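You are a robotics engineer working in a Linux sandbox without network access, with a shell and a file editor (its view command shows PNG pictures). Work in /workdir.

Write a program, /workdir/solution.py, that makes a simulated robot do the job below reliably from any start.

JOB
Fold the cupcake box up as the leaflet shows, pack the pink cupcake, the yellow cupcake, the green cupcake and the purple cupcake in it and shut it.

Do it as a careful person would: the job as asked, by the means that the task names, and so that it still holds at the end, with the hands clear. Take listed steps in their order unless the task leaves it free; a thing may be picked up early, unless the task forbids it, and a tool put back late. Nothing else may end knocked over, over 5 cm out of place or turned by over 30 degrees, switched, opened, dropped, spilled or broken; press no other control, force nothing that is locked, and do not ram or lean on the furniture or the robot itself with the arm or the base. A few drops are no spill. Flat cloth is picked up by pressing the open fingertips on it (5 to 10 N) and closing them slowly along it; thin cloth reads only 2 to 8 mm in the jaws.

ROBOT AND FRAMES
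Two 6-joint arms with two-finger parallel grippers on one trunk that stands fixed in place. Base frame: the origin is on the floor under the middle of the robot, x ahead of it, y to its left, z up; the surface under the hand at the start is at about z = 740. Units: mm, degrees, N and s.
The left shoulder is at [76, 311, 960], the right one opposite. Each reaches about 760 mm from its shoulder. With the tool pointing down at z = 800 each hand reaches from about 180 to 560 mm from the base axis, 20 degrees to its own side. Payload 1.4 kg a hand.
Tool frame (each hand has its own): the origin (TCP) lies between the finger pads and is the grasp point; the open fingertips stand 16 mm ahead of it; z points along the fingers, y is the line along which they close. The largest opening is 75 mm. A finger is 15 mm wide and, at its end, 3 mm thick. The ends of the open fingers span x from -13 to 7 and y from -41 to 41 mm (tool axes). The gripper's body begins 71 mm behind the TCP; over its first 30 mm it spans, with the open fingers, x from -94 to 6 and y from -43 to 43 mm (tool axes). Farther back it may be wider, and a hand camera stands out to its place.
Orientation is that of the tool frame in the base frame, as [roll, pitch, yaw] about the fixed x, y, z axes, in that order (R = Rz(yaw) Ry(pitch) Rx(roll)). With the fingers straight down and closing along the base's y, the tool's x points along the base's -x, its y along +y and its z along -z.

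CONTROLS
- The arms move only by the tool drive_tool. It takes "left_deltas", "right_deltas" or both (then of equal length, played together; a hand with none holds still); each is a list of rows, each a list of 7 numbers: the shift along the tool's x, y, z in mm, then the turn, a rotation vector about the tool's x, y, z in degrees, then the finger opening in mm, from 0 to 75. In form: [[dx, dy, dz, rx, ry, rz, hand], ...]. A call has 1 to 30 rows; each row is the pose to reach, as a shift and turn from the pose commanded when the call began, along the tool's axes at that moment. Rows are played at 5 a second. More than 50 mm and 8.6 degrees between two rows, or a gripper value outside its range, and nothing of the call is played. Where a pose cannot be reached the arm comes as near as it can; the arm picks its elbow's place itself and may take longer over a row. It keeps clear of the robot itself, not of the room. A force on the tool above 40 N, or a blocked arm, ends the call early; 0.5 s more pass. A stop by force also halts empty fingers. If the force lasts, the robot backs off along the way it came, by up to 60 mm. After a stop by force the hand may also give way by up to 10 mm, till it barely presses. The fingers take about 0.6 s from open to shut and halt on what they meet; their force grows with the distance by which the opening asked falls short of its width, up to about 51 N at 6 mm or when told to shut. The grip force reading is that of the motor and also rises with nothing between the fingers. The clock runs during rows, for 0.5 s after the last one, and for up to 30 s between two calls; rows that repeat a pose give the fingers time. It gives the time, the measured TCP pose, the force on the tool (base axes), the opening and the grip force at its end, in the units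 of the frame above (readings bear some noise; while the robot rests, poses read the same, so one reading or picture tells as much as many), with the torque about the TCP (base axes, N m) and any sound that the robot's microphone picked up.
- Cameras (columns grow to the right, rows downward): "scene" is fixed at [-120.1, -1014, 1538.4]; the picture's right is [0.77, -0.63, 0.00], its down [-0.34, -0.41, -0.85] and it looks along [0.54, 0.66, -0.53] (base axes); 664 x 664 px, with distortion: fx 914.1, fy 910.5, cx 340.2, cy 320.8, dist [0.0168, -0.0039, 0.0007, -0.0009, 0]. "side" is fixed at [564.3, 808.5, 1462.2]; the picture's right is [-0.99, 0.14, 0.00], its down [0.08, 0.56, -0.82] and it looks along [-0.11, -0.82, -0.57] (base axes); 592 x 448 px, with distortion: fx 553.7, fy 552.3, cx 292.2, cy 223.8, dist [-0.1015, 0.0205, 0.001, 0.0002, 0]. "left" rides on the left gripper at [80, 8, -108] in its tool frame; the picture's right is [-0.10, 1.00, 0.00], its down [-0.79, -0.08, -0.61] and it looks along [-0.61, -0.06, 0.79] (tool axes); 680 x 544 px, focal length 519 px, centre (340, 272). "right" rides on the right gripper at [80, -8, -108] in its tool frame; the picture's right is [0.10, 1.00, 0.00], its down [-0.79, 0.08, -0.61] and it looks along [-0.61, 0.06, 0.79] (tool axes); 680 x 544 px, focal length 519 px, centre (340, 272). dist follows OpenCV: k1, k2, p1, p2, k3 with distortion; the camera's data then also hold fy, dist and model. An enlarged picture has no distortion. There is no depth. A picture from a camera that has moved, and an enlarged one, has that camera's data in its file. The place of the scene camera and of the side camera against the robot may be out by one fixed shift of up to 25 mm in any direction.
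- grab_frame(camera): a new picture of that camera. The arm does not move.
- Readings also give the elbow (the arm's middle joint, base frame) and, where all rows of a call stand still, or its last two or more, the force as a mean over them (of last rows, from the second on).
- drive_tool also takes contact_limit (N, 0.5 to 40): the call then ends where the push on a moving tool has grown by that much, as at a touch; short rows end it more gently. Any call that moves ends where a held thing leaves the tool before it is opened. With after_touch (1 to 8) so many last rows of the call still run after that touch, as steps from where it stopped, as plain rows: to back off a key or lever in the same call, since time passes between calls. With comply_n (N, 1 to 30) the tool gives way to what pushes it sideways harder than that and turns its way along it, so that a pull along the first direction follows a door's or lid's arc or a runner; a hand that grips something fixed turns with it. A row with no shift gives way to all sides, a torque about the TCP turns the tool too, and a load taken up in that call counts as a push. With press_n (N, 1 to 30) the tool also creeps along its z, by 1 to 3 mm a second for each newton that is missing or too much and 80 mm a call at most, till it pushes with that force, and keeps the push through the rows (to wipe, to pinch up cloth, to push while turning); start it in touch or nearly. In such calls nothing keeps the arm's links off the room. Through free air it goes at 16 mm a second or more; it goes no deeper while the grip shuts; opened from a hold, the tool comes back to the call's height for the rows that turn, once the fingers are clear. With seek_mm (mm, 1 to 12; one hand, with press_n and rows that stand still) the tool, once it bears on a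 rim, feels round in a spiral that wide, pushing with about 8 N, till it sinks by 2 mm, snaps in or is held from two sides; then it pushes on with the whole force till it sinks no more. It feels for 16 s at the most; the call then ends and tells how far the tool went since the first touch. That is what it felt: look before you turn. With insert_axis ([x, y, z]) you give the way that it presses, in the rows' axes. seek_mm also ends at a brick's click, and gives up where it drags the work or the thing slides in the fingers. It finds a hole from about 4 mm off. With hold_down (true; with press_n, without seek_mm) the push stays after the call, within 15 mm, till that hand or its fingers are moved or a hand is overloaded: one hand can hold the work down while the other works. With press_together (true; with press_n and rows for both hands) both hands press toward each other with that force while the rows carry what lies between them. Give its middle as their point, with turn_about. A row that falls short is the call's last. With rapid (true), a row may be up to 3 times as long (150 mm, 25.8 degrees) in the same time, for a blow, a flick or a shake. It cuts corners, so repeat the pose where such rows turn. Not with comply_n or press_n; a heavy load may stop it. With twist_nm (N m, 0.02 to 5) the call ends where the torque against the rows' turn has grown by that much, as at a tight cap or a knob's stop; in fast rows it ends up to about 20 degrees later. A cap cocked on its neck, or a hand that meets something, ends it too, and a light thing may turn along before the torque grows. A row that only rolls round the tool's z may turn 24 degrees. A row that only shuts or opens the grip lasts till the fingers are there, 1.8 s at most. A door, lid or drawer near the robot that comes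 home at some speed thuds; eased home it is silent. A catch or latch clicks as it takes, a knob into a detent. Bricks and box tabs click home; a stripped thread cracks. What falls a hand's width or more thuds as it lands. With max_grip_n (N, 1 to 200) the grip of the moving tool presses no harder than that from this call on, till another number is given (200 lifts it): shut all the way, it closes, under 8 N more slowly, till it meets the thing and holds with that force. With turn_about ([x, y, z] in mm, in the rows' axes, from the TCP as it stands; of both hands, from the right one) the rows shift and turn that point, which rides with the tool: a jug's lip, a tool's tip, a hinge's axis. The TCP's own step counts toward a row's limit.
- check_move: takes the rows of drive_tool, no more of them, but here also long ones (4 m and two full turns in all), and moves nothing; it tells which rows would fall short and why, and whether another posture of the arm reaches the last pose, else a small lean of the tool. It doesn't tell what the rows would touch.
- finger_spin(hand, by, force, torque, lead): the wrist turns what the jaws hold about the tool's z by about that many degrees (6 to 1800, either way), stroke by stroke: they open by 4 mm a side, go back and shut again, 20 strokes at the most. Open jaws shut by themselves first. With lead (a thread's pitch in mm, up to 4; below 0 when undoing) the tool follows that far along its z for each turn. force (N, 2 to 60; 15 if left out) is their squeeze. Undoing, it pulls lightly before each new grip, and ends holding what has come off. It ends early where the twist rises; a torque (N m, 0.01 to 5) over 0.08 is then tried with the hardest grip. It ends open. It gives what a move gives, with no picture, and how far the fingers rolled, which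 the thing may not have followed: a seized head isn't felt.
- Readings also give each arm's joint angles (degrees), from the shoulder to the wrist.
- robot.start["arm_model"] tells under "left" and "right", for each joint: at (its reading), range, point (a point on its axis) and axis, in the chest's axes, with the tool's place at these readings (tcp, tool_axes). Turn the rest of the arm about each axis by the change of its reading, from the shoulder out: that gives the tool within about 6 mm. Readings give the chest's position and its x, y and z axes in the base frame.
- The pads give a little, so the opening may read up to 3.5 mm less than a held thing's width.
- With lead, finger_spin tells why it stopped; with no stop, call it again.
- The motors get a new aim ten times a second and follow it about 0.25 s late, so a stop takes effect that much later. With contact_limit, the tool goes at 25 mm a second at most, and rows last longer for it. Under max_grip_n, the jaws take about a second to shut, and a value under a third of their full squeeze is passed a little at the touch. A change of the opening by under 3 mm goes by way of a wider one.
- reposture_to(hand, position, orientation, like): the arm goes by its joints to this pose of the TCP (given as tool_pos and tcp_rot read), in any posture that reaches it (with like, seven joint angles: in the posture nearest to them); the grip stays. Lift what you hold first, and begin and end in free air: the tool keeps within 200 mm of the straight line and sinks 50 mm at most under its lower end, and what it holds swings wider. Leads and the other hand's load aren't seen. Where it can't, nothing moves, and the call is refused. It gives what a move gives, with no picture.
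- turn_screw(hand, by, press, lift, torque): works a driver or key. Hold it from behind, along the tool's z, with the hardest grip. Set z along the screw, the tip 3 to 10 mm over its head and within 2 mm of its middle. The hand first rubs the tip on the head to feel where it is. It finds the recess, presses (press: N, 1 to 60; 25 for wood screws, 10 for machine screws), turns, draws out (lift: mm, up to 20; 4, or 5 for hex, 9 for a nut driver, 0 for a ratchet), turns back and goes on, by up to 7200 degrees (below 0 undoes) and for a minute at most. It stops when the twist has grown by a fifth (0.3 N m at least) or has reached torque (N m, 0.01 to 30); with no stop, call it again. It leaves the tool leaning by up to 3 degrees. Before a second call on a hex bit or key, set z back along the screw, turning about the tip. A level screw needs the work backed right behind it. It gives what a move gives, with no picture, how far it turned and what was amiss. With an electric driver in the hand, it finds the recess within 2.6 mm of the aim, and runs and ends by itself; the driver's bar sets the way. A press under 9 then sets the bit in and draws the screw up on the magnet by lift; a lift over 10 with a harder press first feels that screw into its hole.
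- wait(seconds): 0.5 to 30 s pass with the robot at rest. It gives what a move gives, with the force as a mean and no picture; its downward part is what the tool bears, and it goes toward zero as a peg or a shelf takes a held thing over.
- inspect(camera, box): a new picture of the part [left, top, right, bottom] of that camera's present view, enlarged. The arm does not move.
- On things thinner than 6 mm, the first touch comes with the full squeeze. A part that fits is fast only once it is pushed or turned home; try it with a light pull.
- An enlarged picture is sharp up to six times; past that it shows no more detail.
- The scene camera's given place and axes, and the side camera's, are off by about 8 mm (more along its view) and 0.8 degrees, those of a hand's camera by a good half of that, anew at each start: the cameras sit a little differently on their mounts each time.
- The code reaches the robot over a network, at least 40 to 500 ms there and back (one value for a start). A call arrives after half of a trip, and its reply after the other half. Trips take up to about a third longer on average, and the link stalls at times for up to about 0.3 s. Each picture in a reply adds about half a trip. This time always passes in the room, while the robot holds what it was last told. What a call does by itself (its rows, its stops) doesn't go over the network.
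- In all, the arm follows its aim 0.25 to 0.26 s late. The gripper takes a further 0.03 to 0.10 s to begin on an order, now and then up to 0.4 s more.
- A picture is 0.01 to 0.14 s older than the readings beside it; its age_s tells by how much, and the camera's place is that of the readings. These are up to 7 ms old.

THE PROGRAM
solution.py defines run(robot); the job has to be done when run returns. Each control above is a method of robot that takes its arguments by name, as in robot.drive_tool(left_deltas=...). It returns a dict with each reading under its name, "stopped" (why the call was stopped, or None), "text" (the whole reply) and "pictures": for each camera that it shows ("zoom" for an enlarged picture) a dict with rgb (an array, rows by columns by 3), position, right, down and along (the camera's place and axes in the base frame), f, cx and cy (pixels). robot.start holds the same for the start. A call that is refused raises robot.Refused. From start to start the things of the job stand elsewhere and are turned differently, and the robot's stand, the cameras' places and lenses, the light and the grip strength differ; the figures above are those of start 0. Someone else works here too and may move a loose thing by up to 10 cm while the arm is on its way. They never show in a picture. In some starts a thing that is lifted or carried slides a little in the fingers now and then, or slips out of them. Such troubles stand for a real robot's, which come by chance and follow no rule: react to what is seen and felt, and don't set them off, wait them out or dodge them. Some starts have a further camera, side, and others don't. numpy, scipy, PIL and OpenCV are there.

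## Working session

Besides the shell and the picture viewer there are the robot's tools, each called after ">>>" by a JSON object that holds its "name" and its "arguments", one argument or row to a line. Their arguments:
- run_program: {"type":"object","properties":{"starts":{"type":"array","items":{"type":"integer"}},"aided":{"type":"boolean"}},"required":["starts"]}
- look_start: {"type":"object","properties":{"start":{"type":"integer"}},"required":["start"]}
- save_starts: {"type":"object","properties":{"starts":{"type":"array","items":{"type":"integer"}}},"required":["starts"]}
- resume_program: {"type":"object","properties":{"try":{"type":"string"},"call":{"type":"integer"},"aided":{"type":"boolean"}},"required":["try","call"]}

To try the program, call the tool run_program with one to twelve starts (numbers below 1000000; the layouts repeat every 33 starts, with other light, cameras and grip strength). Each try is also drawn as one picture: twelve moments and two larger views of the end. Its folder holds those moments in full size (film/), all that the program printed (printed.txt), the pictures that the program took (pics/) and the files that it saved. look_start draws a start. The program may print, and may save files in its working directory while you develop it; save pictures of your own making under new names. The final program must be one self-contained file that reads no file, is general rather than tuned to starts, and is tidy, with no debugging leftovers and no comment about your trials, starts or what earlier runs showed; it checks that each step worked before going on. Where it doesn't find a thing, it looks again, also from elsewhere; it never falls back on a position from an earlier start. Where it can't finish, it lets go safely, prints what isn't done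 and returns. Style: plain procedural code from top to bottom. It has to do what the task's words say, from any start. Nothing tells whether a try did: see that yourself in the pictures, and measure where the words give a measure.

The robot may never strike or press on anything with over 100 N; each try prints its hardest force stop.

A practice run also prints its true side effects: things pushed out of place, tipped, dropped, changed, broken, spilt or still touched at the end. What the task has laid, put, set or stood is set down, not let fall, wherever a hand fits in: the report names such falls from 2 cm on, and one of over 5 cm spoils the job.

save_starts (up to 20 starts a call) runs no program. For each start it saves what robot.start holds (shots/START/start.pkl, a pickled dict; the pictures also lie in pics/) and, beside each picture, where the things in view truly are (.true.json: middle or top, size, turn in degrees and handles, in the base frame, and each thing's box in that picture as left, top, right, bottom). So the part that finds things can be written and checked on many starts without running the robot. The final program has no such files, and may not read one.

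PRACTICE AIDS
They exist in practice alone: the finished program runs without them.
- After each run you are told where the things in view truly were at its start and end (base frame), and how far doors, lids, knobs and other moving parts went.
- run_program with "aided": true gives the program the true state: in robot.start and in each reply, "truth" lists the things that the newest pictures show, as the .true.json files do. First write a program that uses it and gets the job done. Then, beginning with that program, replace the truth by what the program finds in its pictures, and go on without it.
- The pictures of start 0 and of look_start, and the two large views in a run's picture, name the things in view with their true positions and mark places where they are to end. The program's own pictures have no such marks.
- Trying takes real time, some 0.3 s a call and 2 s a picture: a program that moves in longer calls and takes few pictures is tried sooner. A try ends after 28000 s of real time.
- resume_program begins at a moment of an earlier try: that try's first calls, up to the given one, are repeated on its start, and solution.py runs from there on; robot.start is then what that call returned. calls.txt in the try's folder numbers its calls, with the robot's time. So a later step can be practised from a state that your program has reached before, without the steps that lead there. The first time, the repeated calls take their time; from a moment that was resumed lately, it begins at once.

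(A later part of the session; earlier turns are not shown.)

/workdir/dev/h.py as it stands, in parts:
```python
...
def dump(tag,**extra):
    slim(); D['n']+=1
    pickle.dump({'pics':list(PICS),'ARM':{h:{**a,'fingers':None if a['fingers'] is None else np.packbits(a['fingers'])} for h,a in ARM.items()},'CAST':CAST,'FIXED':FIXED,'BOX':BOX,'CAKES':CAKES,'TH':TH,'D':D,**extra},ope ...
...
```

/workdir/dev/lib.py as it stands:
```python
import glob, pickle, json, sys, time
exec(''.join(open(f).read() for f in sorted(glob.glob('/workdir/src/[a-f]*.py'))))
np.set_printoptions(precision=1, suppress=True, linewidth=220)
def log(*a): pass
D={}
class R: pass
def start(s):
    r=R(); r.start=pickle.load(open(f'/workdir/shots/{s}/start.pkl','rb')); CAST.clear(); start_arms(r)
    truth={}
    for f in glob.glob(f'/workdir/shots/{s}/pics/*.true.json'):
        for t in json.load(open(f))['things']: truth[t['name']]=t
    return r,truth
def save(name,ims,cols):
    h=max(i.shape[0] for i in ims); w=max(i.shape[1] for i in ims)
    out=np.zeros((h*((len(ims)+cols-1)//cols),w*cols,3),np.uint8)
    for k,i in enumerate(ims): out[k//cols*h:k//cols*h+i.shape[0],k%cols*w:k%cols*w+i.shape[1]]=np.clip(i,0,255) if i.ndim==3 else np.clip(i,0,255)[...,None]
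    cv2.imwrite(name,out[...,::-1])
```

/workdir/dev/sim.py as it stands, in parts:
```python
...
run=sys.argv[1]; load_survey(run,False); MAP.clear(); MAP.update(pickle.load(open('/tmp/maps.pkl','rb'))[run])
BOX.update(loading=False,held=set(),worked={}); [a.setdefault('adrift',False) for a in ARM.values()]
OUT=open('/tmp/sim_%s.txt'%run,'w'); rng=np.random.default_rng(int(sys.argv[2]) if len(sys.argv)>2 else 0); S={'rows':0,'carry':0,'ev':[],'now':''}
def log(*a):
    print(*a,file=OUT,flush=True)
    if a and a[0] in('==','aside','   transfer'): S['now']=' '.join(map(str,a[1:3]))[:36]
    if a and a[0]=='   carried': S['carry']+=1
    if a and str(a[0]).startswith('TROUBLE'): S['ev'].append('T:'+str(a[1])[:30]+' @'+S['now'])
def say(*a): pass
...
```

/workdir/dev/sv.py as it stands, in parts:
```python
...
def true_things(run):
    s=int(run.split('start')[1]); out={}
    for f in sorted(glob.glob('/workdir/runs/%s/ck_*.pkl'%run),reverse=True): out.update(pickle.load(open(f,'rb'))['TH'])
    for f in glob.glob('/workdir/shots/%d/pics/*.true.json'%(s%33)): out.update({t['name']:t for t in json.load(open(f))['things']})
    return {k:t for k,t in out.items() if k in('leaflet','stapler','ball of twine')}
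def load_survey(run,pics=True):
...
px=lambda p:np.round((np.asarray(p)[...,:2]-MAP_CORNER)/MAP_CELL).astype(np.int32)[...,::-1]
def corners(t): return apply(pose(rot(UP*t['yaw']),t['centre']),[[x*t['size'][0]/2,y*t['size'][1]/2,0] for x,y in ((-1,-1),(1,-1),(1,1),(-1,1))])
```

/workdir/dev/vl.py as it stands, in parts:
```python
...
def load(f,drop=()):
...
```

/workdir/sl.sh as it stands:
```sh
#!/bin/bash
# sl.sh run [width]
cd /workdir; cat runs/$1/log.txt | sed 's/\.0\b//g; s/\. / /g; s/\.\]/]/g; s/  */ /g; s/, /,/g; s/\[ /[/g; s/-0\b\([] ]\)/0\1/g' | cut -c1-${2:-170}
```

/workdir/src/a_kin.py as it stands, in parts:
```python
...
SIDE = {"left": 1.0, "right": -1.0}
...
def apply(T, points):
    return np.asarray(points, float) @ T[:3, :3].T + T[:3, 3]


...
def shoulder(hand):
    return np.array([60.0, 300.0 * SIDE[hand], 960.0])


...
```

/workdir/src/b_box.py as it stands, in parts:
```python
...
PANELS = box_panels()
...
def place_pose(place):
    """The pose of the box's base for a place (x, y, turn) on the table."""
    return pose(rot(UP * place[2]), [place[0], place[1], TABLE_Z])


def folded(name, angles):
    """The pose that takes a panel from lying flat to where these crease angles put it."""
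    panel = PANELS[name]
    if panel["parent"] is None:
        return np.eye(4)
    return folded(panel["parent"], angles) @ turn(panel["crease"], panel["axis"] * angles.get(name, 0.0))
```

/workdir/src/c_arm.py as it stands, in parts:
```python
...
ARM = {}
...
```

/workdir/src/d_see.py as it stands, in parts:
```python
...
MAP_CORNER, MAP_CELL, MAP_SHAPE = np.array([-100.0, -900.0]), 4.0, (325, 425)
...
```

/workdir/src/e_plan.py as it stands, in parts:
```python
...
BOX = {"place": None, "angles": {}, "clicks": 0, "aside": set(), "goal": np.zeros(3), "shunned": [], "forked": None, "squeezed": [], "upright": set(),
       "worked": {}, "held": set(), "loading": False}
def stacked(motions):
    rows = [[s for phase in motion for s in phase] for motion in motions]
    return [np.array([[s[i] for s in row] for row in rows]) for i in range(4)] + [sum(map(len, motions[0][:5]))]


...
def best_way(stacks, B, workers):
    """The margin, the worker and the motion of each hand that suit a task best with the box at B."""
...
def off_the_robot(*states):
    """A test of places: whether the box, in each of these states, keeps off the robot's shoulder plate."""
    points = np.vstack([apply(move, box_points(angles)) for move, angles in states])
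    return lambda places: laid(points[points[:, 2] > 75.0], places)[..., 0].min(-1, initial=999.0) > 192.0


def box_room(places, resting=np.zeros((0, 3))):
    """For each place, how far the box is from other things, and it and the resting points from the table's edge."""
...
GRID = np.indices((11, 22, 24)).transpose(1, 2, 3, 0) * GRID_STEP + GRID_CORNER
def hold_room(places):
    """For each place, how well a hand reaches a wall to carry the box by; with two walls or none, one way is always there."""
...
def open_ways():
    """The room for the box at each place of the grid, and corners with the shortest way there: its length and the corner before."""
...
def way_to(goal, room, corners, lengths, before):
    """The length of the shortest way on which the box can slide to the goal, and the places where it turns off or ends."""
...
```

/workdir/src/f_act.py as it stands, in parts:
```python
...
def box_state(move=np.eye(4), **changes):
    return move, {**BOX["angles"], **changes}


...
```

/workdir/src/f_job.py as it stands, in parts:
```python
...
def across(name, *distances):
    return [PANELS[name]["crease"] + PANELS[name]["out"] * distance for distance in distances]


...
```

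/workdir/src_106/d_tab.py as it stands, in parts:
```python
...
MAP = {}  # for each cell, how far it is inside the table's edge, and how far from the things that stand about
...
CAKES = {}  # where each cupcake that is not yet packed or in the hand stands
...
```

```bash
cd /workdir && cat src/d_tab.py; cat dev/h.py dev/e19.py; cat mk.sh
```

```text
# ---------------------------------------------------------------- the table and the cupcakes on it

MAP = {}  # for each cell, how far it is inside the table's edge and from the things that stand about; and the leaflet's place
LEAFLET = np.array([195.0, 240.0, 270.0])  # the depth, the half width and the height of its stand, which leans back
CAKES = {}  # where each cupcake stands
CAKE = 22.0  # a cupcake is about a ball of this radius
FROSTING = {"pink": (0.38, 0.55), "yellow": (1.1, 0.15), "green": (0.08, -0.32), "purple": (-0.18, 0.28)}
FROSTING_HEIGHT = 35.0


def map_value(name, points):
    return sample(MAP[name], ((points[..., :2] - MAP_CORNER) / MAP_CELL)[..., ::-1], -50.0)


def best_span(coordinate, weights):
    """The interval of a coordinate over which the weights have the largest sum."""
    low = coordinate.min()
    total = np.r_[0.0, np.bincount(((coordinate - low) / MAP_CELL).astype(int), weights).cumsum()]
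    end = (total - np.minimum.accumulate(total)).argmax()
    return low + MAP_CELL * np.array([total[:end + 1].argmin(), end])


def fit_table(evidence):
    """How far each cell lies inside the rectangle that holds the most evidence."""
    points, weights = MAP_POINTS[::2, ::2].reshape(-1, 2), evidence[::2, ::2].ravel() - 0.01
    best = (-np.inf, None, None)
    for angle in np.arange(-45.0, 45.0, 1.5):
        axes = rot(UP * angle)[:2, :2]
        coordinates = (points @ axes).T
        inside, spans = [np.abs(c - np.median(c[weights > 0])) < 150.0 for c in coordinates], [None, None]
        for i in (0, 1, 0, 1):
            spans[i] = best_span(coordinates[i], weights * inside[1 - i])
            inside[i] = (coordinates[i] >= spans[i][0]) & (coordinates[i] < spans[i][1])
        best = max(best, (weights[inside[0] & inside[1]].sum(), axes, np.array(spans)), key=lambda fit: fit[0])
    coordinates = MAP_POINTS @ best[1]
    return np.minimum(coordinates - best[2][:, 0], best[2][:, 1] - coordinates).min(-1)


def find_leaflet(evidence):
    """The place of the middle of the leaflet's front edge, turned the way that it leans; far off if it does not show."""
    cells, matches = (np.indices((131, 131)).transpose(1, 2, 0) - 65) * MAP_CELL, []
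    for angle in range(-90, 91, 2):
        depth, along = np.moveaxis(cells @ rot(UP * angle)[:2, :2], -1, 0)
        face = (np.abs(along) < 205.0) & (depth >= 0.0) & (depth < 90.0)
        beside = (np.abs(along) < 250.0) & (depth > -45.0) & (depth < 40.0) & ~face
        matches.append(best_match(evidence, face * (1.5 - depth / 90.0) - 1.2 * beside, angle, MAP["table"] > 110.0))
    fit, place = max(matches, key=lambda match: match[0]); log("leaflet", place, "%.2f" % fit)
    return place if fit > 0.35 else np.array([5000.0, 0.0, 0.0])


def things_gap(points):
    """How far points are from the leaflet and from the low things that stand about; till those are mapped, from where they may be."""
    if not MAP:
        return points[..., 2] - TABLE_Z - LEAFLET[2]
    depth, along, height = np.moveaxis(apply(inverse(place_pose(MAP["leaflet"])), points), -1, 0)
    across = np.max([0.45 * height - 0.89 * depth - 14.0, height - LEAFLET[2], depth - LEAFLET[0]], axis=0)
    leaflet = np.hypot(across.clip(0.0), (np.abs(along) - LEAFLET[1]).clip(0.0)) + across.clip(max=0.0) * (np.abs(along) < LEAFLET[1])
    return np.minimum(leaflet, np.hypot(map_value("things", points).clip(0.0), (height - 85.0).clip(0.0)) - 12.0)


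def map_table(views, place):
    """Finds the table's edges, and the things that stand on it: where no view shows the bare table."""
    blank = np.zeros(MAP_SHAPE, np.uint8)
    for panel in PANELS.values():
        cells = (apply(place_pose(place), panel["outline"])[:, :2] - MAP_CORNER) / MAP_CELL
        cv2.fillPoly(blank, [np.round(cells[:, ::-1]).astype(np.int32)], 1)
    around = ndimage.distance_transform_edt(blank == 0) * MAP_CELL
    bare, floor, lit = np.zeros((3, *MAP_SHAPE))
    for view in views:
        warm, red = view["colour"][..., 0], view["colour"][..., 1]
        grey = (np.abs(warm) < 0.17) & (np.abs(red) < 0.1)
        near = (from_above(view, grey & (view["value"] > 65)) > 0.99) & (around > 20.0) & (around < 130.0)
        if near.sum() > 300:
            brightness = view["value"] / np.median(from_above(view, view["value"])[near])
            bare += from_above(view, grey & (brightness > 0.68) & (brightness < 1.22))
            floor += from_above(view, (warm > 0.4) & (red < 0.36 * warm) & (red > -0.1) & (brightness > 0.3))
            lit += from_above(view, (brightness > 1.22) | (np.abs(warm) > 0.25) & (brightness > 0.4))
    MAP["table"] = fit_table(np.where(around < 10.0, 0.3, np.clip(bare - 3.0 * floor, -2.0, 1.0)) * np.exp(-around / 250.0))
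    things = (lit > 0.5) & (bare < 0.5) & (MAP["table"] > 25.0) & (around > 25.0)
    for cake in CAKES.values():
        things &= np.linalg.norm(MAP_POINTS - cake[:2], axis=-1) > 60.0
    labels, count = ndimage.label(ndimage.binary_opening(ndimage.binary_closing(things), iterations=2))
    evidence = np.clip(1.4 * (lit - 2.0 * bare) / (lit + bare + 0.5), -1.0, 1.0) * (MAP["table"] > 10.0)
    MAP["leaflet"] = find_leaflet(np.where(around < 10.0, -1.0, evidence))
    depth, along = np.moveaxis((MAP_POINTS - MAP["leaflet"][:2]) @ rot(UP * MAP["leaflet"][2])[:2, :2], -1, 0)
    taken = ((depth > -12.0) & (depth < LEAFLET[0]) & (np.abs(along) < LEAFLET[1])).astype(np.uint8)
    for i in range(count):
        cells = np.argwhere(labels == i + 1)[:, ::-1].astype(np.int32)
        if len(cells) * MAP_CELL ** 2 > 1200.0:
            cv2.fillConvexPoly(taken, cv2.convexHull(cells), 1)
    taken[0, 0] = 1
    MAP["things"] = ndimage.distance_transform_edt(taken == 0) * MAP_CELL


def frosting(view, colour):
    """How much each pixel looks like this frosting."""
    miss = (view["colour"] - FROSTING[colour]) / (0.45 * np.linalg.norm(FROSTING[colour]))
    if colour == "yellow":
        warm, red = view["colour"][..., 0], view["colour"][..., 1]
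        return (warm > 0.8) & (red < 0.2 * warm) & (red > 0.0) & (view["value"] > 60)
    return ((miss ** 2).sum(-1) < 1.0) & (view["value"] > 45)


def find_cake(views, colour):
    """Where a cupcake stands, or None if these views do not show it."""
    evidence = sum(from_above(view, frosting(view, colour), FROSTING_HEIGHT) for view in views) * (MAP["table"] > 0)
    score = ndimage.gaussian_filter(evidence, 3.0) - ndimage.gaussian_filter(evidence, 9.0)
    cell = np.unravel_index(score.argmax(), MAP_SHAPE)
    if score[cell] < 0.22:
        return None
    weights = evidence * (np.linalg.norm(MAP_POINTS - MAP_POINTS[cell], axis=-1) < 32.0)
    return np.r_[(MAP_POINTS * weights[..., None]).sum((0, 1)) / weights.sum(), TABLE_Z]

# ================= dev harness
import pickle, json, os, time as _time, traceback
np.set_printoptions(precision=1, suppress=True, linewidth=220)
LOG=open('log.txt','w')
def log(*a): print(*a,file=LOG,flush=True)
TH={}; D={'calls':0,'n':0,'real':{}}; PICS=[]
def _upd(r):
    for t in r.get('truth',[]) or []: TH[t['name'].replace('cupcake box ','')]=t
NAMES={'front wall':'front','wall top':'rim','inner wall':'inner','back wall':'back','lid':'lid','lid flap':'flap','right lid wing':'right wing','left lid wing':'left wing'}
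SHORT={'front':'F','rim':'T','inner':'I','back':'B','lid':'L','flap':'P'}
def short(k): return SHORT.get(k) or ''.join(w[0] for w in k.split())
def true_angles(): return {NAMES.get(k,k):t['now'] for k,t in TH.items() if 'now' in t}
def true_place(): b=TH['cupcake box']; return np.array([*b['centre'][:2],b['yaw']])
def tstr():
    if 'cupcake box' not in TH:
        old=D.setdefault('old',{}); s=''
        if BOX['place'] is None or BOX['worked']: return s
        if np.abs(BOX['place']-old.get('box',0)).max()>3: old['box']=BOX['place'].copy(); s+='box(%d,%d,%d) '%tuple(BOX['place'])
        for k,v in BOX['angles'].items():
            if abs(v-old.get(k,0))>2.5: s+='%s=%.0f '%(short(k),v); old[k]=v
        return s
    b=TH['cupcake box']; a=true_angles(); old=D.get('old',{}); s=''
    key=(*b['centre'],b['yaw'],b['tilt'])
    if key!=old.get('box'): s+='box(%d,%d,%d,%d t%d) '%key
    for k,v in a.items():
        if abs(v-old.get(k,0))>1.5: s+='%s=%.0f '%(short(k),v); old[k]=v
    for c in FROSTING:
        t=TH.get(c+' cupcake')
        if t and (np.abs(np.subtract(t['centre'],old.get(c,0))).max()>3 or abs(t['tilt']-old.get(c+'t',0))>8): old[c]=t['centre']; old[c+'t']=t['tilt']; s+='%s(%d,%d,%d t%d) '%(c[:2],*t['centre'],t['tilt'])
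    old['box']=key; D['old']=old
    return s
class Proxy:
    def __init__(s,r): s.r=r; s.start=r.start; s.Refused=r.Refused; _upd(r.start)
    def __getattr__(s,n):
        f=getattr(s.r,n)
        def g(**k):
            t0=_time.time(); r=f(**k); D['calls']+=1; _upd(r); D['t']=r.get('time',D.get('t',0)); e=D['real'].setdefault(n,[0,0]); e[0]+=1; e[1]+=_time.time()-t0
            if n in('grab_frame','inspect'):
                p=r['pictures'][k['camera'] if n=='grab_frame' else 'zoom']
                PICS.append((k['camera'],{**p,'rgb':cv2.imencode('.jpg',np.ascontiguousarray(p['rgb'][...,::-1]),[1,96])[1]},{h:{a:b for a,b in ARM[h]['reading'].items() if a not in('pictures','truth','text','arm_model')} for h in ARM}))
            if n in('drive_tool','wait'):
                odd=[l for l in r['text'].split('\n') if not l.startswith(('left_','right_','time','chest','stops so far')) and 'joints allow' not in l]
                if odd: log('   ODD',str(odd)[:200])
            return r
        return g
def nowB(): return BOX.get('W',np.eye(4)) @ place_pose(true_place())
def say(tag,*hands):
    out=[tag,'t%.0f'%D.get('t',0)]; Bi=inverse(nowB()) if 'cupcake box' in TH else inverse(place_pose(BOX['place']))
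    for h in hands:
        r=ARM[h]['reading']; out+=[h[0],apply(Bi,tip_of(tool_pose(h))).round(),'e',(Bi[:3,:3]@(tip_of(tool_pose(h))-tip_of(ARM[h]['step'][0]))).round(),'F',(-Bi[:3,:3]@r[h+'_wrist_force']).round(),'w%.0f'%r[h+'_opening']]
    log(*out,tstr())
GLOBALS=('ARM','CAMERAS','CAST','FIXED','BOX','MAP','CAKES','TH','D')
def slim():
    D.pop('fit',None)
    for a in ARM.values(): a['reading']={k:v for k,v in a['reading'].items() if k not in('pictures','truth')}
def mark(name):
    slim(); pickle.dump({g:globals()[g] for g in GLOBALS},open('ck_%s.pkl'%name,'wb')); log('MARK',name,'call',D['calls'],'t%.0f'%D['t'],{k:(v[0],int(v[1])) for k,v in D['real'].items()},'cpu %.0f'%_time.process_time(),'rss %d'%(__import__('resource').getrusage(0).ru_maxrss//1000))
def restore(run,name):
    for g,v in pickle.load(open('/workdir/runs/%s/ck_%s.pkl'%(run,name),'rb')).items(): globals()[g].update(v)
def dump(tag,**extra):
    slim(); D['n']+=1
    pickle.dump({'pics':list(PICS),'ARM':{h:{**a,'fingers':None if a['fingers'] is None else np.packbits(a['fingers'])} for h,a in ARM.items()},'CAST':CAST,'FIXED':FIXED,'BOX':BOX,'CAKES':CAKES,'TH':TH,'D':D,**extra},open('%s%03d.pkl'%(tag,D['n']),'wb')); PICS.clear()
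def truth_look(robot):
    if PICS: dump('other')
    box_views(robot); dump('look',before=D.get('before'))
    if TH['cupcake box']['centre'][2]<700 or D['t']-D.get('t0',0)>D.get('limit',1300): raise RuntimeError('cut off')
    take_truth(); say('look n%d c%d'%(D['n'],D['calls']))
real_look=look
def dev_look(robot):
    if PICS: dump('other')
    pre={'place':BOX['place'].copy(),'angles':dict(BOX['angles']),'worked':dict(BOX['worked'])}
    try: real_look(robot)
    finally: dump('look',pre=pre)
    err=''
    if 'cupcake box' in TH:
        B=nowB(); e=BOX['place']-[B[0,3],B[1,3],bearing(B[:3,0])]; e[2]=wrap(e[2]); ta=true_angles()
        err='E%s '%e.round()*bool(np.abs(e*[1,1,3]).max()>5)+''.join('%s~%.0f(%.0f) '%(short(k),BOX['angles'][k],ta[k]) for k in CREASES if k in ta and k not in BOX['held'] and abs(BOX['angles'][k]-ta[k])>3.5)
        if TH['cupcake box']['centre'][2]<700: raise RuntimeError('cut off')
    if D['t']-D.get('t0',0)>D.get('limit',1700): raise RuntimeError('cut off')
    say('look n%d c%d %s'%(D['n'],D['calls'],err))
def take_truth():
    B=nowB(); BOX['place']=np.array([B[0,3],B[1,3],bearing(B[:3,0])]); BOX['angles'].update(true_angles()); D['before']=(BOX['place'].copy(),dict(BOX['angles']))
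def at_look(robot,run,n):
    restore(run,'0'); d=pickle.load(open('/workdir/runs/%s/look%03d.pkl'%(run,n),'rb'))
    for a in d['ARM'].values():
        if a['fingers'] is not None: a['fingers']=np.unpackbits(a['fingers']).reshape(544,680)>0
    for g in GLOBALS: globals()[g].update(d.get(g,{}))
    CAKES.clear(); CAKES.update(d['CAKES'])
    BOX['worked']={}; [a.setdefault('adrift',False) for a in ARM.values()]; D['t0']=D['t']; robot=Proxy(robot); _upd(robot.start); return robot
def zoom(robot,name,point,r=45,cams=('scene','side')):
    for c in cams:
        v=grab(robot,c) if c in ARM else enlarge(robot,c,point+r*np.vstack([np.eye(3),-np.eye(3)]))
        if v is not None: cv2.imwrite('z_%s_%s.jpg'%(name,c),np.clip(v['rgb'][...,::-1],0,255))
def go(robot,first=0,last=99,run=None,name=None):
    robot=Proxy(robot)
    if run: restore(run,name or str(first-1)); _upd(robot.start)
    else: start_arms(robot)
    try:
        for i,(what,f) in list(enumerate(STAGES))[first:last+1]:
            D['t0']=D.get('t',0); f(robot)
            if i==0:
                dump('survey')
                if TH:
                    BOX['W']=place_pose(BOX['place'])@inverse(place_pose(true_place())); log('place',BOX['place'],'true',true_place(),{c[:2]:(CAKES[c]-apply(BOX['W'],TH[c+' cupcake']['centre']))[:2].round().tolist() for c in CAKES if c+' cupcake' in TH})
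                for h in SIDE: log(h,ARM[h]['offsets'],ARM[h]['base'][:3,3])
            mark(str(i))
    except Trouble as e: log('FAILED',what,e); say('end','left','right'); mark('end')
    except Exception: log(traceback.format_exc())
look=dev_look
def run(robot): go(robot,0,7)
#!/bin/bash
cd /workdir; cat src/[a-f]*.py dev/h.py "$@" > solution.py; python -m py_compile solution.py
```

```bash
cd /workdir && for r in 094_start13 094_start19; do echo "## $r"; cat /tmp/sim_$r.txt | cut -c1-170 | grep -v "way \|best gap\|miss\|detour" | head -48; done; cat dev/sv.py; cat dev/mp2.py
```

```text
## 094_start13
aside purple [397.  309.7 740. ] None
aside yellow [383.8 223.4 740. ] [540. 340. 740.]
   transfer yellow [383.8 223.4 740. ] [540. 340. 740.] left (0, -3, 10) margin 12
aside yellow [540. 340. 740.] None
aside green [296.6 168.7 740. ] [580. 260. 740.]
   transfer green [296.6 168.7 740. ] [580. 260. 740.] left (24, 2, 10) margin 12
aside green [580. 260. 740.] None
aside pink [252.1  96.9 740. ] [620. 340. 740.]
   transfer pink [252.1  96.9 740. ] [620. 340. 740.] left (24, 2, 10) margin 10
aside pink [620. 340. 740.] None
== lever_task ('left side', 55.0) t0
   place [ 321. -144.  160.] -> [[360.0, 40.0, 165.0]] 1.1s
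   carried 2 [351.  39. 164.] for [360.  40. 165.]
== fold_task ('left side', 104.0) t0
   place [348.  37. 163.] -> False 0.6s
TROUBLE there is no room to work on the box
== fold_task ('left side', 104.0) t0
   place [349.  41. 163.] -> False 0.7s
TROUBLE there is no room to work on the box
== fold_task ('left side', 104.0) t0
   place [355.  38. 164.] -> False 0.7s
TROUBLE there is no room to work on the box
== fold_task ('left side', 104.0) t0
   place [358.  39. 163.] -> False 0.7s
TROUBLE there is no room to work on the box
== fold_task ('left side', 104.0) t0
   place [355.  37. 163.] -> False 0.8s
TROUBLE there is no room to work on the box
== fold_task ('left side', 104.0) t0
   place [351.  36. 163.] -> False 0.7s
TROUBLE there is no room to work on the box
== fold_task ('left side', 104.0) t0
   place [353.  37. 163.] -> False 0.7s
TROUBLE there is no room to work on the box
== fold_task ('left side', 104.0) t0
   place [350.  37. 164.] -> False 0.6s
TROUBLE there is no room to work on the box
== fold_task ('left side', 104.0) t0
   place [356.  31. 166.] -> False 0.6s
TROUBLE there is no room to work on the box
== fold_task ('left side', 104.0) t0
   place [362.  35. 166.] -> False 0.7s
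TROUBLE there is no room to work on the box
== fold_task ('left side', 104.0) t0
   place [360.  40. 168.] -> False 0.7s
TROUBLE there is no room to work on the box
== fold_task ('left side', 104.0) t0
   place [368.  46. 168.] -> False 0.7s
## 094_start19
aside purple [378.8 185.7 740. ] [580. 280. 740.]
   transfer purple [378.8 185.7 740. ] [580. 280. 740.] left (24, 2, 10) margin 12
aside purple [580. 280. 740.] None
aside yellow [302.9 175.5 740. ] [240. 280. 740.]
   transfer yellow [302.9 175.5 740. ] [240. 280. 740.] left (0, -3, 10) margin 7
aside yellow [240. 280. 740.] None
aside pink [407.8 104.1 740. ] [500. 280. 740.]
   transfer pink [407.8 104.1 740. ] [500. 280. 740.] left (0, -3, 10) margin 12
aside pink [500. 280. 740.] None
aside green [511.7  75.2 740. ] [320. 280. 740.]
   transfer green [511.7  75.2 740. ] [320. 280. 740.] left (0, -3, 10) margin 12
aside green [320. 280. 740.] None
== lever_task ('left side', 55.0) t0
   place [ 368. -123. -167.] -> [[360.0, -40.0, 195.0]] 1.1s
   carried 1 [ 351.  -41. -169.] for [ 360.  -40. -167.]
== fold_task ('left side', 104.0) t0
   place [ 348.  -43. -169.] -> [[480.0, 40.0, 105.0], [480.0, 40.0, 75.0]] 0.6s
   carried 1 [ 482.   44. -169.] for [ 480.   40. -169.]
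   carried 2 [ 486.   39. -229.] for [ 480.   41. -229.]
   carried 2 [ 484.   40. -256.] for [ 480.   40. -255.]
   carried 2 [ 476.   38. -285.] for [ 480.   40. -285.]
== tilt_task ('right side', 55.0) t0
   place [ 472.   37. -285.] -> [[480.0, 40.0, 135.0]] 1.0s
   carried 1 [ 482.   41. -225.] for [ 480.   40. -225.]
== fold_task ('right side', 104.0) t0
   place [ 480.   40. -224.] -> [] 0.7s
== squeeze_task ('right side', 155.0) t0
   place [ 486.   35. -222.] -> [[400.0, -40.0, 165.0]] 1.4s
   carried 1 [ 405.  -37. -195.] for [ 400.  -40. -195.]
== squeeze_task ('right side', 172.0) t0
   place [ 404.  -31. -193.] -> [[360.0, -40.0, 165.0]] 1.1s
   carried 1 [ 367.  -35. -195.] for [ 360.  -40. -195.]
== squeeze_task ('left side', 155.0) t0
   place [ 362.  -35. -194.] -> False 1.6s
TROUBLE there is no room to work on the box
== squeeze_task ('left side', 155.0) t0
   place [ 357.  -33. -194.] -> False 1.7s
TROUBLE there is no room to work on the box
== squeeze_task ('left side', 155.0) t0
   place [ 360.  -38. -194.] -> False 1.6s
TROUBLE there is no room to work on the box
== squeeze_task ('left side', 155.0) t0
   place [ 358.  -43. -192.] -> False 1.6s
TROUBLE there is no room to work on the box
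== squeeze_task ('left side', 155.0) t0
   place [ 356.  -41. -193.] -> False 1.2s
TROUBLE there is no room to work on the box
== squeeze_task ('left side', 155.0) t0
# survey loader
exec(open('/workdir/dev/lib.py').read())
import os
RUNS=['089_start%d'%i for i in (0,1,4,7,9,14,16,18)]+['094_start%d'%i for i in (6,8,10,12,13,15,17,19,34,35,38,49)]+['107_start%d'%i for i in range(20,30)]
def true_things(run):
    s=int(run.split('start')[1]); out={}
    for f in sorted(glob.glob('/workdir/runs/%s/ck_*.pkl'%run),reverse=True): out.update(pickle.load(open(f,'rb'))['TH'])
    for f in glob.glob('/workdir/shots/%d/pics/*.true.json'%(s%33)): out.update({t['name']:t for t in json.load(open(f))['things']})
    return {k:t for k,t in out.items() if k in('leaflet','stapler','ball of twine')}
def load_survey(run,pics=True):
    d=pickle.load(open('/workdir/runs/%s/survey001.pkl'%run,'rb')); k=pickle.load(open('/workdir/runs/%s/ck_0.pkl'%run,'rb'))
    for g in ('ARM','CAST','FIXED','BOX','CAKES','CAMERAS','MAP'): globals()[g].clear(); globals()[g].update(k[g])
    views=[]; last={h:ARM[h]['reading'] for h in ARM}
    for c,p,readings in d['pics'] if pics else []:
        if p['f']>1.05*CAMERAS[c]['f']: continue
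        for h in ARM: ARM[h]['reading']=readings[h]
        views.append(view_of({**p,'rgb':cv2.imdecode(p['rgb'],1)[...,::-1]},c))
    for h in ARM: ARM[h]['reading']=last[h]
    return views
px=lambda p:np.round((np.asarray(p)[...,:2]-MAP_CORNER)/MAP_CELL).astype(np.int32)[...,::-1]
def corners(t): return apply(pose(rot(UP*t['yaw']),t['centre']),[[x*t['size'][0]/2,y*t['size'][1]/2,0] for x,y in ((-1,-1),(1,-1),(1,1),(-1,1))])
exec(open('/workdir/dev/sv.py').read())
ims=[]; keep={}
def log(*a): D['l']=a
for run in RUNS:
    views=load_survey(run); map_table(views,BOX['place']); keep[run]=dict(MAP)
    im=np.zeros((*MAP_SHAPE,3),np.uint8); im[MAP['table']>0]=(90,90,90); im[MAP['things']==0]=(200,200,200)
    T=true_things(run); L=place_pose(MAP['leaflet'])
    for t in T.values(): cv2.polylines(im,[px(corners(t))],True,(255,0,0))
    cv2.polylines(im,[px(apply(L,[[0,-210,0],[0,210,0],[193,210,0],[193,-210,0]]))],True,(0,0,255))
    e=''
    if 'leaflet' in T:
        t=T['leaflet']; e=(apply(inverse(L),t['centre'])[:2]-[96.5,0]).round(),round(wrap(t['yaw']+90-MAP['leaflet'][2]))
    print(run,*D['l'][1:],e)
    im=np.ascontiguousarray(im[::-1,::-1][5:215,100:420]); cv2.putText(im,run[9:],(5,15),0,0.5,(255,255,0)); ims.append(im)
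save('pics/m.png',ims,5); pickle.dump(keep,open('/tmp/maps.pkl','wb'))
```

```bash
cd /workdir && cat > dev/dg.py <<'E'
exec(open('/workdir/dev/sv.py').read())
ims=[]
for run in sys.argv[1:]:
    load_survey(run,False); old=dict(MAP); MAP.clear(); MAP.update(pickle.load(open('/tmp/maps.pkl','rb'))[run])
    for M in (old,MAP):
        im=np.zeros((*MAP_SHAPE,3),np.uint8); im[M['table']>0]=(90,90,90); im[M['things']==0]=(200,200,200)
        T=true_things(run)
        for t in T.values(): cv2.polylines(im,[px(corners(t))],True,(255,0,0))
        for n,p in PANELS.items(): cv2.polylines(im,[px(apply(place_pose(BOX['place']),p['outline']))],True,(255,200,0))
        for c in CAKES.values(): cv2.circle(im,px(c).tolist(),5,(0,255,0))
        for h in SIDE: cv2.circle(im,px(shoulder(h)).tolist(),8,(0,255,255))
        im=np.ascontiguousarray(im[::-1,::-1][35:305,60:380]); im=cv2.resize(im,None,fx=1.6,fy=1.6); cv2.putText(im,run,(5,15),0,0.5,(255,255,0)); ims.append(im)
    print(run,{k:(t['centre'],t['size']) for k,t in T.items()},MAP['leaflet'])
save('pics/m.png',ims,2)
E
python dev/dg.py 094_start13 094_start19; ./sl.sh 094_start13 150 2>/dev/null | grep -E "^==|place|aside|TROUB" | head -24; ./sl.sh 094_start19 150 2>/dev/null | grep -E "^==|place|aside|TROUB" | head -30
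```

```text
place [326.2 -141.7 160.1] true [327 -137 161] {'pi': [1,2],'ye': [4,-3],'gr': [3,2],'pu': [6,0]}
aside purple [397 309.7 740 ] None
aside yellow [383.8 223.4 740 ] [540 340 740]
aside green [296.6 168.7 740 ] [580 260 740]
aside pink [252.1 96.9 740 ] [620 340 740]
== lever_task ('right side',55) t237
 place [326 -142 160] -> [[480,-40,150]] 3.3s
== fold_task ('right side',104) t340
 place [479 -48 151] -> [[520,-40,150]] 2.0s
== tilt_task ('left side',55) t407
 place [515 -39 155] -> [[360,0,210]] 16.1s
== fold_task ('left side',104) t501
 place [370 12 209] -> [[320,0,225]] 0.6s
== squeeze_task ('right side',155) t569
 place [318 -2 224] -> [[360,40,210]] 1.4s
== squeeze_task ('right side',172) t625
 place [358 33 211] -> [] 0.3s
== squeeze_task ('left side',155) t664
 place [364 35 210] -> [[320,40,225]] 2.7s
== squeeze_task ('left side',172) t720
 place [321 36 226] -> [[360,40,210]] 1.4s
== ear_task ('right back ear',155) t778
 place [357 34 210] -> [[360,-160,195]] 7.5s
TROUBLE an arm was held up: stopped in row 24 (right hand): the held thing left the tool; the commanded pose is now the measured one
place [373.5 -120.1 -167.4] true [367 -119 -167] {'pi': [-1,-1],'ye': [-2,-7],'gr': [-1,0],'pu': [0,-2]}
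aside purple [378.8 185.7 740 ] [580 280 740]
aside yellow [302.9 175.5 740 ] [240 280 740]
aside pink [407.8 104.1 740 ] [500 280 740]
aside green [511.7 75.2 740 ] [320 280 740]
== lever_task ('left side',55) t254
 place [373 -121 -167] -> [[360,-40,-165]] 5.6s
 place [365 -58 -168] -> [[360,-40,-165]] 9.7s
== lever_task ('left side',55) t386
 place [361 -44 -168] -> [[360,-40,-165]] 4.1s
== fold_task ('left side',104) t469
 place [361 -44 -168] -> [[320,40,-135]] 0.7s
== tilt_task ('right side',55) t546
 place [305 20 -140] -> [[400,40,-105]] 1.6s
== fold_task ('right side',104) t613
 place [379 11 -108] -> [[400,40,-105]] 0.3s
== squeeze_task ('left side',155) t671
 place [396 38 -106] -> [] 0.2s
== squeeze_task ('left side',172) t706
 place [394 33 -106] -> [[400,80,-90]] 0.3s
== squeeze_task ('right side',155) t769
 place [404 65 -91] -> [[360,80,-120],[360,40,-135]] 3.6s
== squeeze_task ('right side',172) t848
 place [366 43 -134] -> [[320,40,-150],[360,40,-165]] 3.1s
== squeeze_task ('right side',172) t927
 place [374 41 -167] -> [] 0.8s
== ear_task ('left front ear',155) t965
 place [387 43 -168] -> [] 0.9s
== ear_task ('left back ear',155) t1028
 place [380 41 -166] -> [] 1.4sTraceback (most recent call last):
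  File "/workdir/dev/dg.py", line 6, in <module>
    im=np.zeros((*MAP_SHAPE,3),np.uint8); im[M['table']>0]=(90,90,90); im[M['things']==0]=(200,200,200)
                                                                          ~^^^^^^^^^^
KeyError: 'things'
```

View /workdir/pics/m.png

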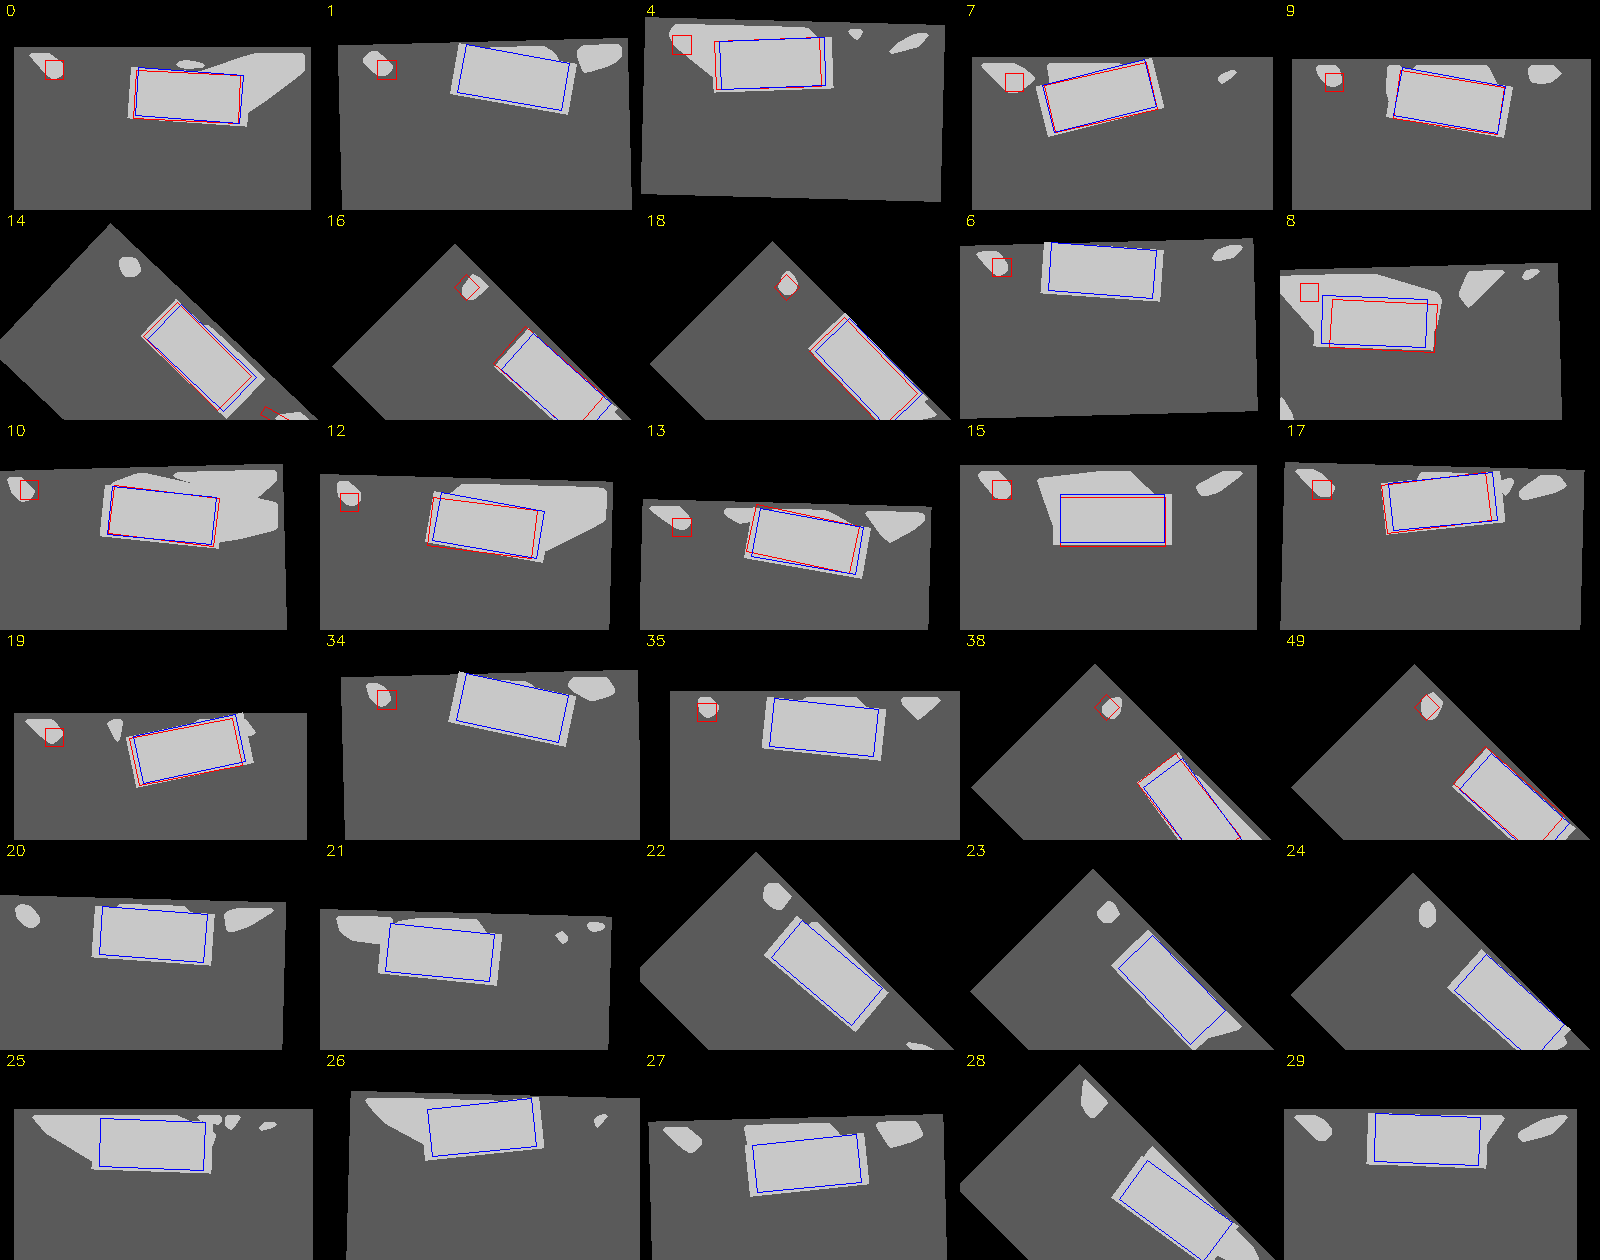

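```bash
cd /workdir && python - <<'E'
s=open('dev/sim.py').read()
s=s.replace("BOX.update(loading=False,held=set(),worked={});","BOX.update(loading=False,held=set(),worked={},squeezed=[],upright=set(),forked=None,shunned=[],aside=set());")
s=s.replace("    if a and str(a[0]).startswith('TROUBLE'):","    if a and str(a[0]).startswith('TROUBLE') and 'dumped' not in S: S['dumped']=1; pickle.dump((BOX,CAKES,MAP,ARM),open('/tmp/st_%s.pkl'%run,'wb'))\n    if a and str(a[0]).startswith('TROUBLE') and os.environ.get('STOP'): print(run,'dumped',file=sys.__stdout__); os._exit(0)\n    if a and str(a[0]).startswith('TROUBLE'):")
open('dev/sim.py','w').write(s)
E
export OMP_NUM_THREADS=1 OPENBLAS_NUM_THREADS=1; echo 094_start13 094_start19 | STOP=1 xargs -n1 -P2 python dev/sim.py
cat > dev/dg.py <<'E'
exec(open('/workdir/dev/sv.py').read())
ims=[]
def log(*a): pass
for run,make,args,rest in (('094_start13',fold_task,('left side',104.0),across('left side',-10,10)),('094_start19',squeeze_task,('left side',155.0),across('left side',-45,0))):
    load_survey(run,False)
    for g,v in zip((BOX,CAKES,MAP,ARM),pickle.load(open('/tmp/st_%s.pkl'%run,'rb'))): g.clear(); g.update(v)
    M=MAP
    im=np.zeros((*MAP_SHAPE,3),np.uint8); im[M['table']>0]=(90,90,90); im[M['things']==0]=(200,200,200)
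    for n,p in PANELS.items(): cv2.polylines(im,[px(apply(place_pose(BOX['place'])@folded(n,BOX['angles']),p['outline']))],True,(255,200,0))
    for c in CAKES.values(): cv2.circle(im,px(c).tolist(),5,(0,255,0))
    for h in SIDE: cv2.circle(im,px(shoulder(h)).tolist(),8,(0,255,255))
    im=np.ascontiguousarray(im[::-1,::-1][65:305,60:380]); im=cv2.resize(im,None,fx=1.6,fy=1.6); cv2.putText(im,run,(5,15),0,0.5,(255,255,0)); ims.append(im)
    task=make(*args); st=[stacked(m) for m in task]; ways=open_ways(); places=GRID[box_room(GRID,np.array(rest))>0]
    print(run,'here room',box_room(BOX['place'],np.array(rest)),hold_room(BOX['place']),'places',len(places),'reach',np.isfinite(ways[2]).sum(),len(ways[2]),'motions',len(task[0]))
    out=[(round(best_way(st,place_pose(p),SIDE)[0],1),p.tolist(),way_to(p,*ways)[0].round(),bool(off_the_robot(box_state())(p))) for p in places]
    print(' best',sorted(out,reverse=True)[:8]); print(' reachable',sorted([o for o in out if np.isfinite(o[2])],reverse=True)[:5])
save('pics/m.png',ims,2)
E
python dev/dg.py
```

```text
094_start13 here room 29.890939072967598 30.0 places 335 reach 171 320 motions 8
 best [(np.float64(2.7), [480.0, -40.0, 345.0], np.float64(inf), True), (np.float64(1.9), [360.0, 40.0, 285.0], np.float64(inf), True), (np.float64(0.3), [320.0, -480.0, 225.0], np.float64(850.0), True), (np.float64(-0.0), [400.0, -120.0, 15.0], np.float64(inf), True), (np.float64(-0.0), [400.0, -280.0, 0.0], np.float64(inf), True), (np.float64(-0.1), [360.0, -360.0, 345.0], np.float64(inf), True), (np.float64(-0.1), [320.0, -280.0, 0.0], np.float64(inf), True), (np.float64(-0.2), [400.0, -40.0, 345.0], np.float64(inf), True)]
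 reachable [(np.float64(0.3), [320.0, -480.0, 225.0], np.float64(850.0), True), (np.float64(-6.1), [560.0, 40.0, 135.0], np.float64(532.0), True), (np.float64(-6.1), [520.0, 40.0, 135.0], np.float64(342.0), True), (np.float64(-6.1), [440.0, 40.0, 135.0], np.float64(276.0), True), (np.float64(-6.1), [440.0, 0.0, 135.0], np.float64(281.0), True)]
094_start19 here room 54.551212406724034 30.0 places 453 reach 242 441 motions 2
 best [(np.float64(8.0), [440.0, -400.0, 30.0], np.float64(inf), True), (np.float64(8.0), [400.0, -480.0, 15.0], np.float64(inf), True), (np.float64(7.7), [400.0, -120.0, 345.0], np.float64(inf), True), (np.float64(6.0), [440.0, -480.0, 15.0], np.float64(inf), True), (np.float64(3.3), [360.0, -80.0, 345.0], np.float64(inf), True), (np.float64(3.1), [440.0, -440.0, 30.0], np.float64(inf), True), (np.float64(2.9), [400.0, -80.0, 345.0], np.float64(inf), True), (np.float64(2.6), [480.0, -480.0, 15.0], np.float64(inf), True)]
 reachable [(np.float64(-0.5), [320.0, -160.0, 165.0], np.float64(282.0), True), (np.float64(-0.5), [280.0, -240.0, 195.0], np.float64(388.0), True), (np.float64(-0.7), [520.0, 40.0, 105.0], np.float64(403.0), True), (np.float64(-1.2), [280.0, -400.0, 195.0], np.float64(534.0), True), (np.float64(-1.3), [360.0, -440.0, 165.0], np.float64(555.0), True)]
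```

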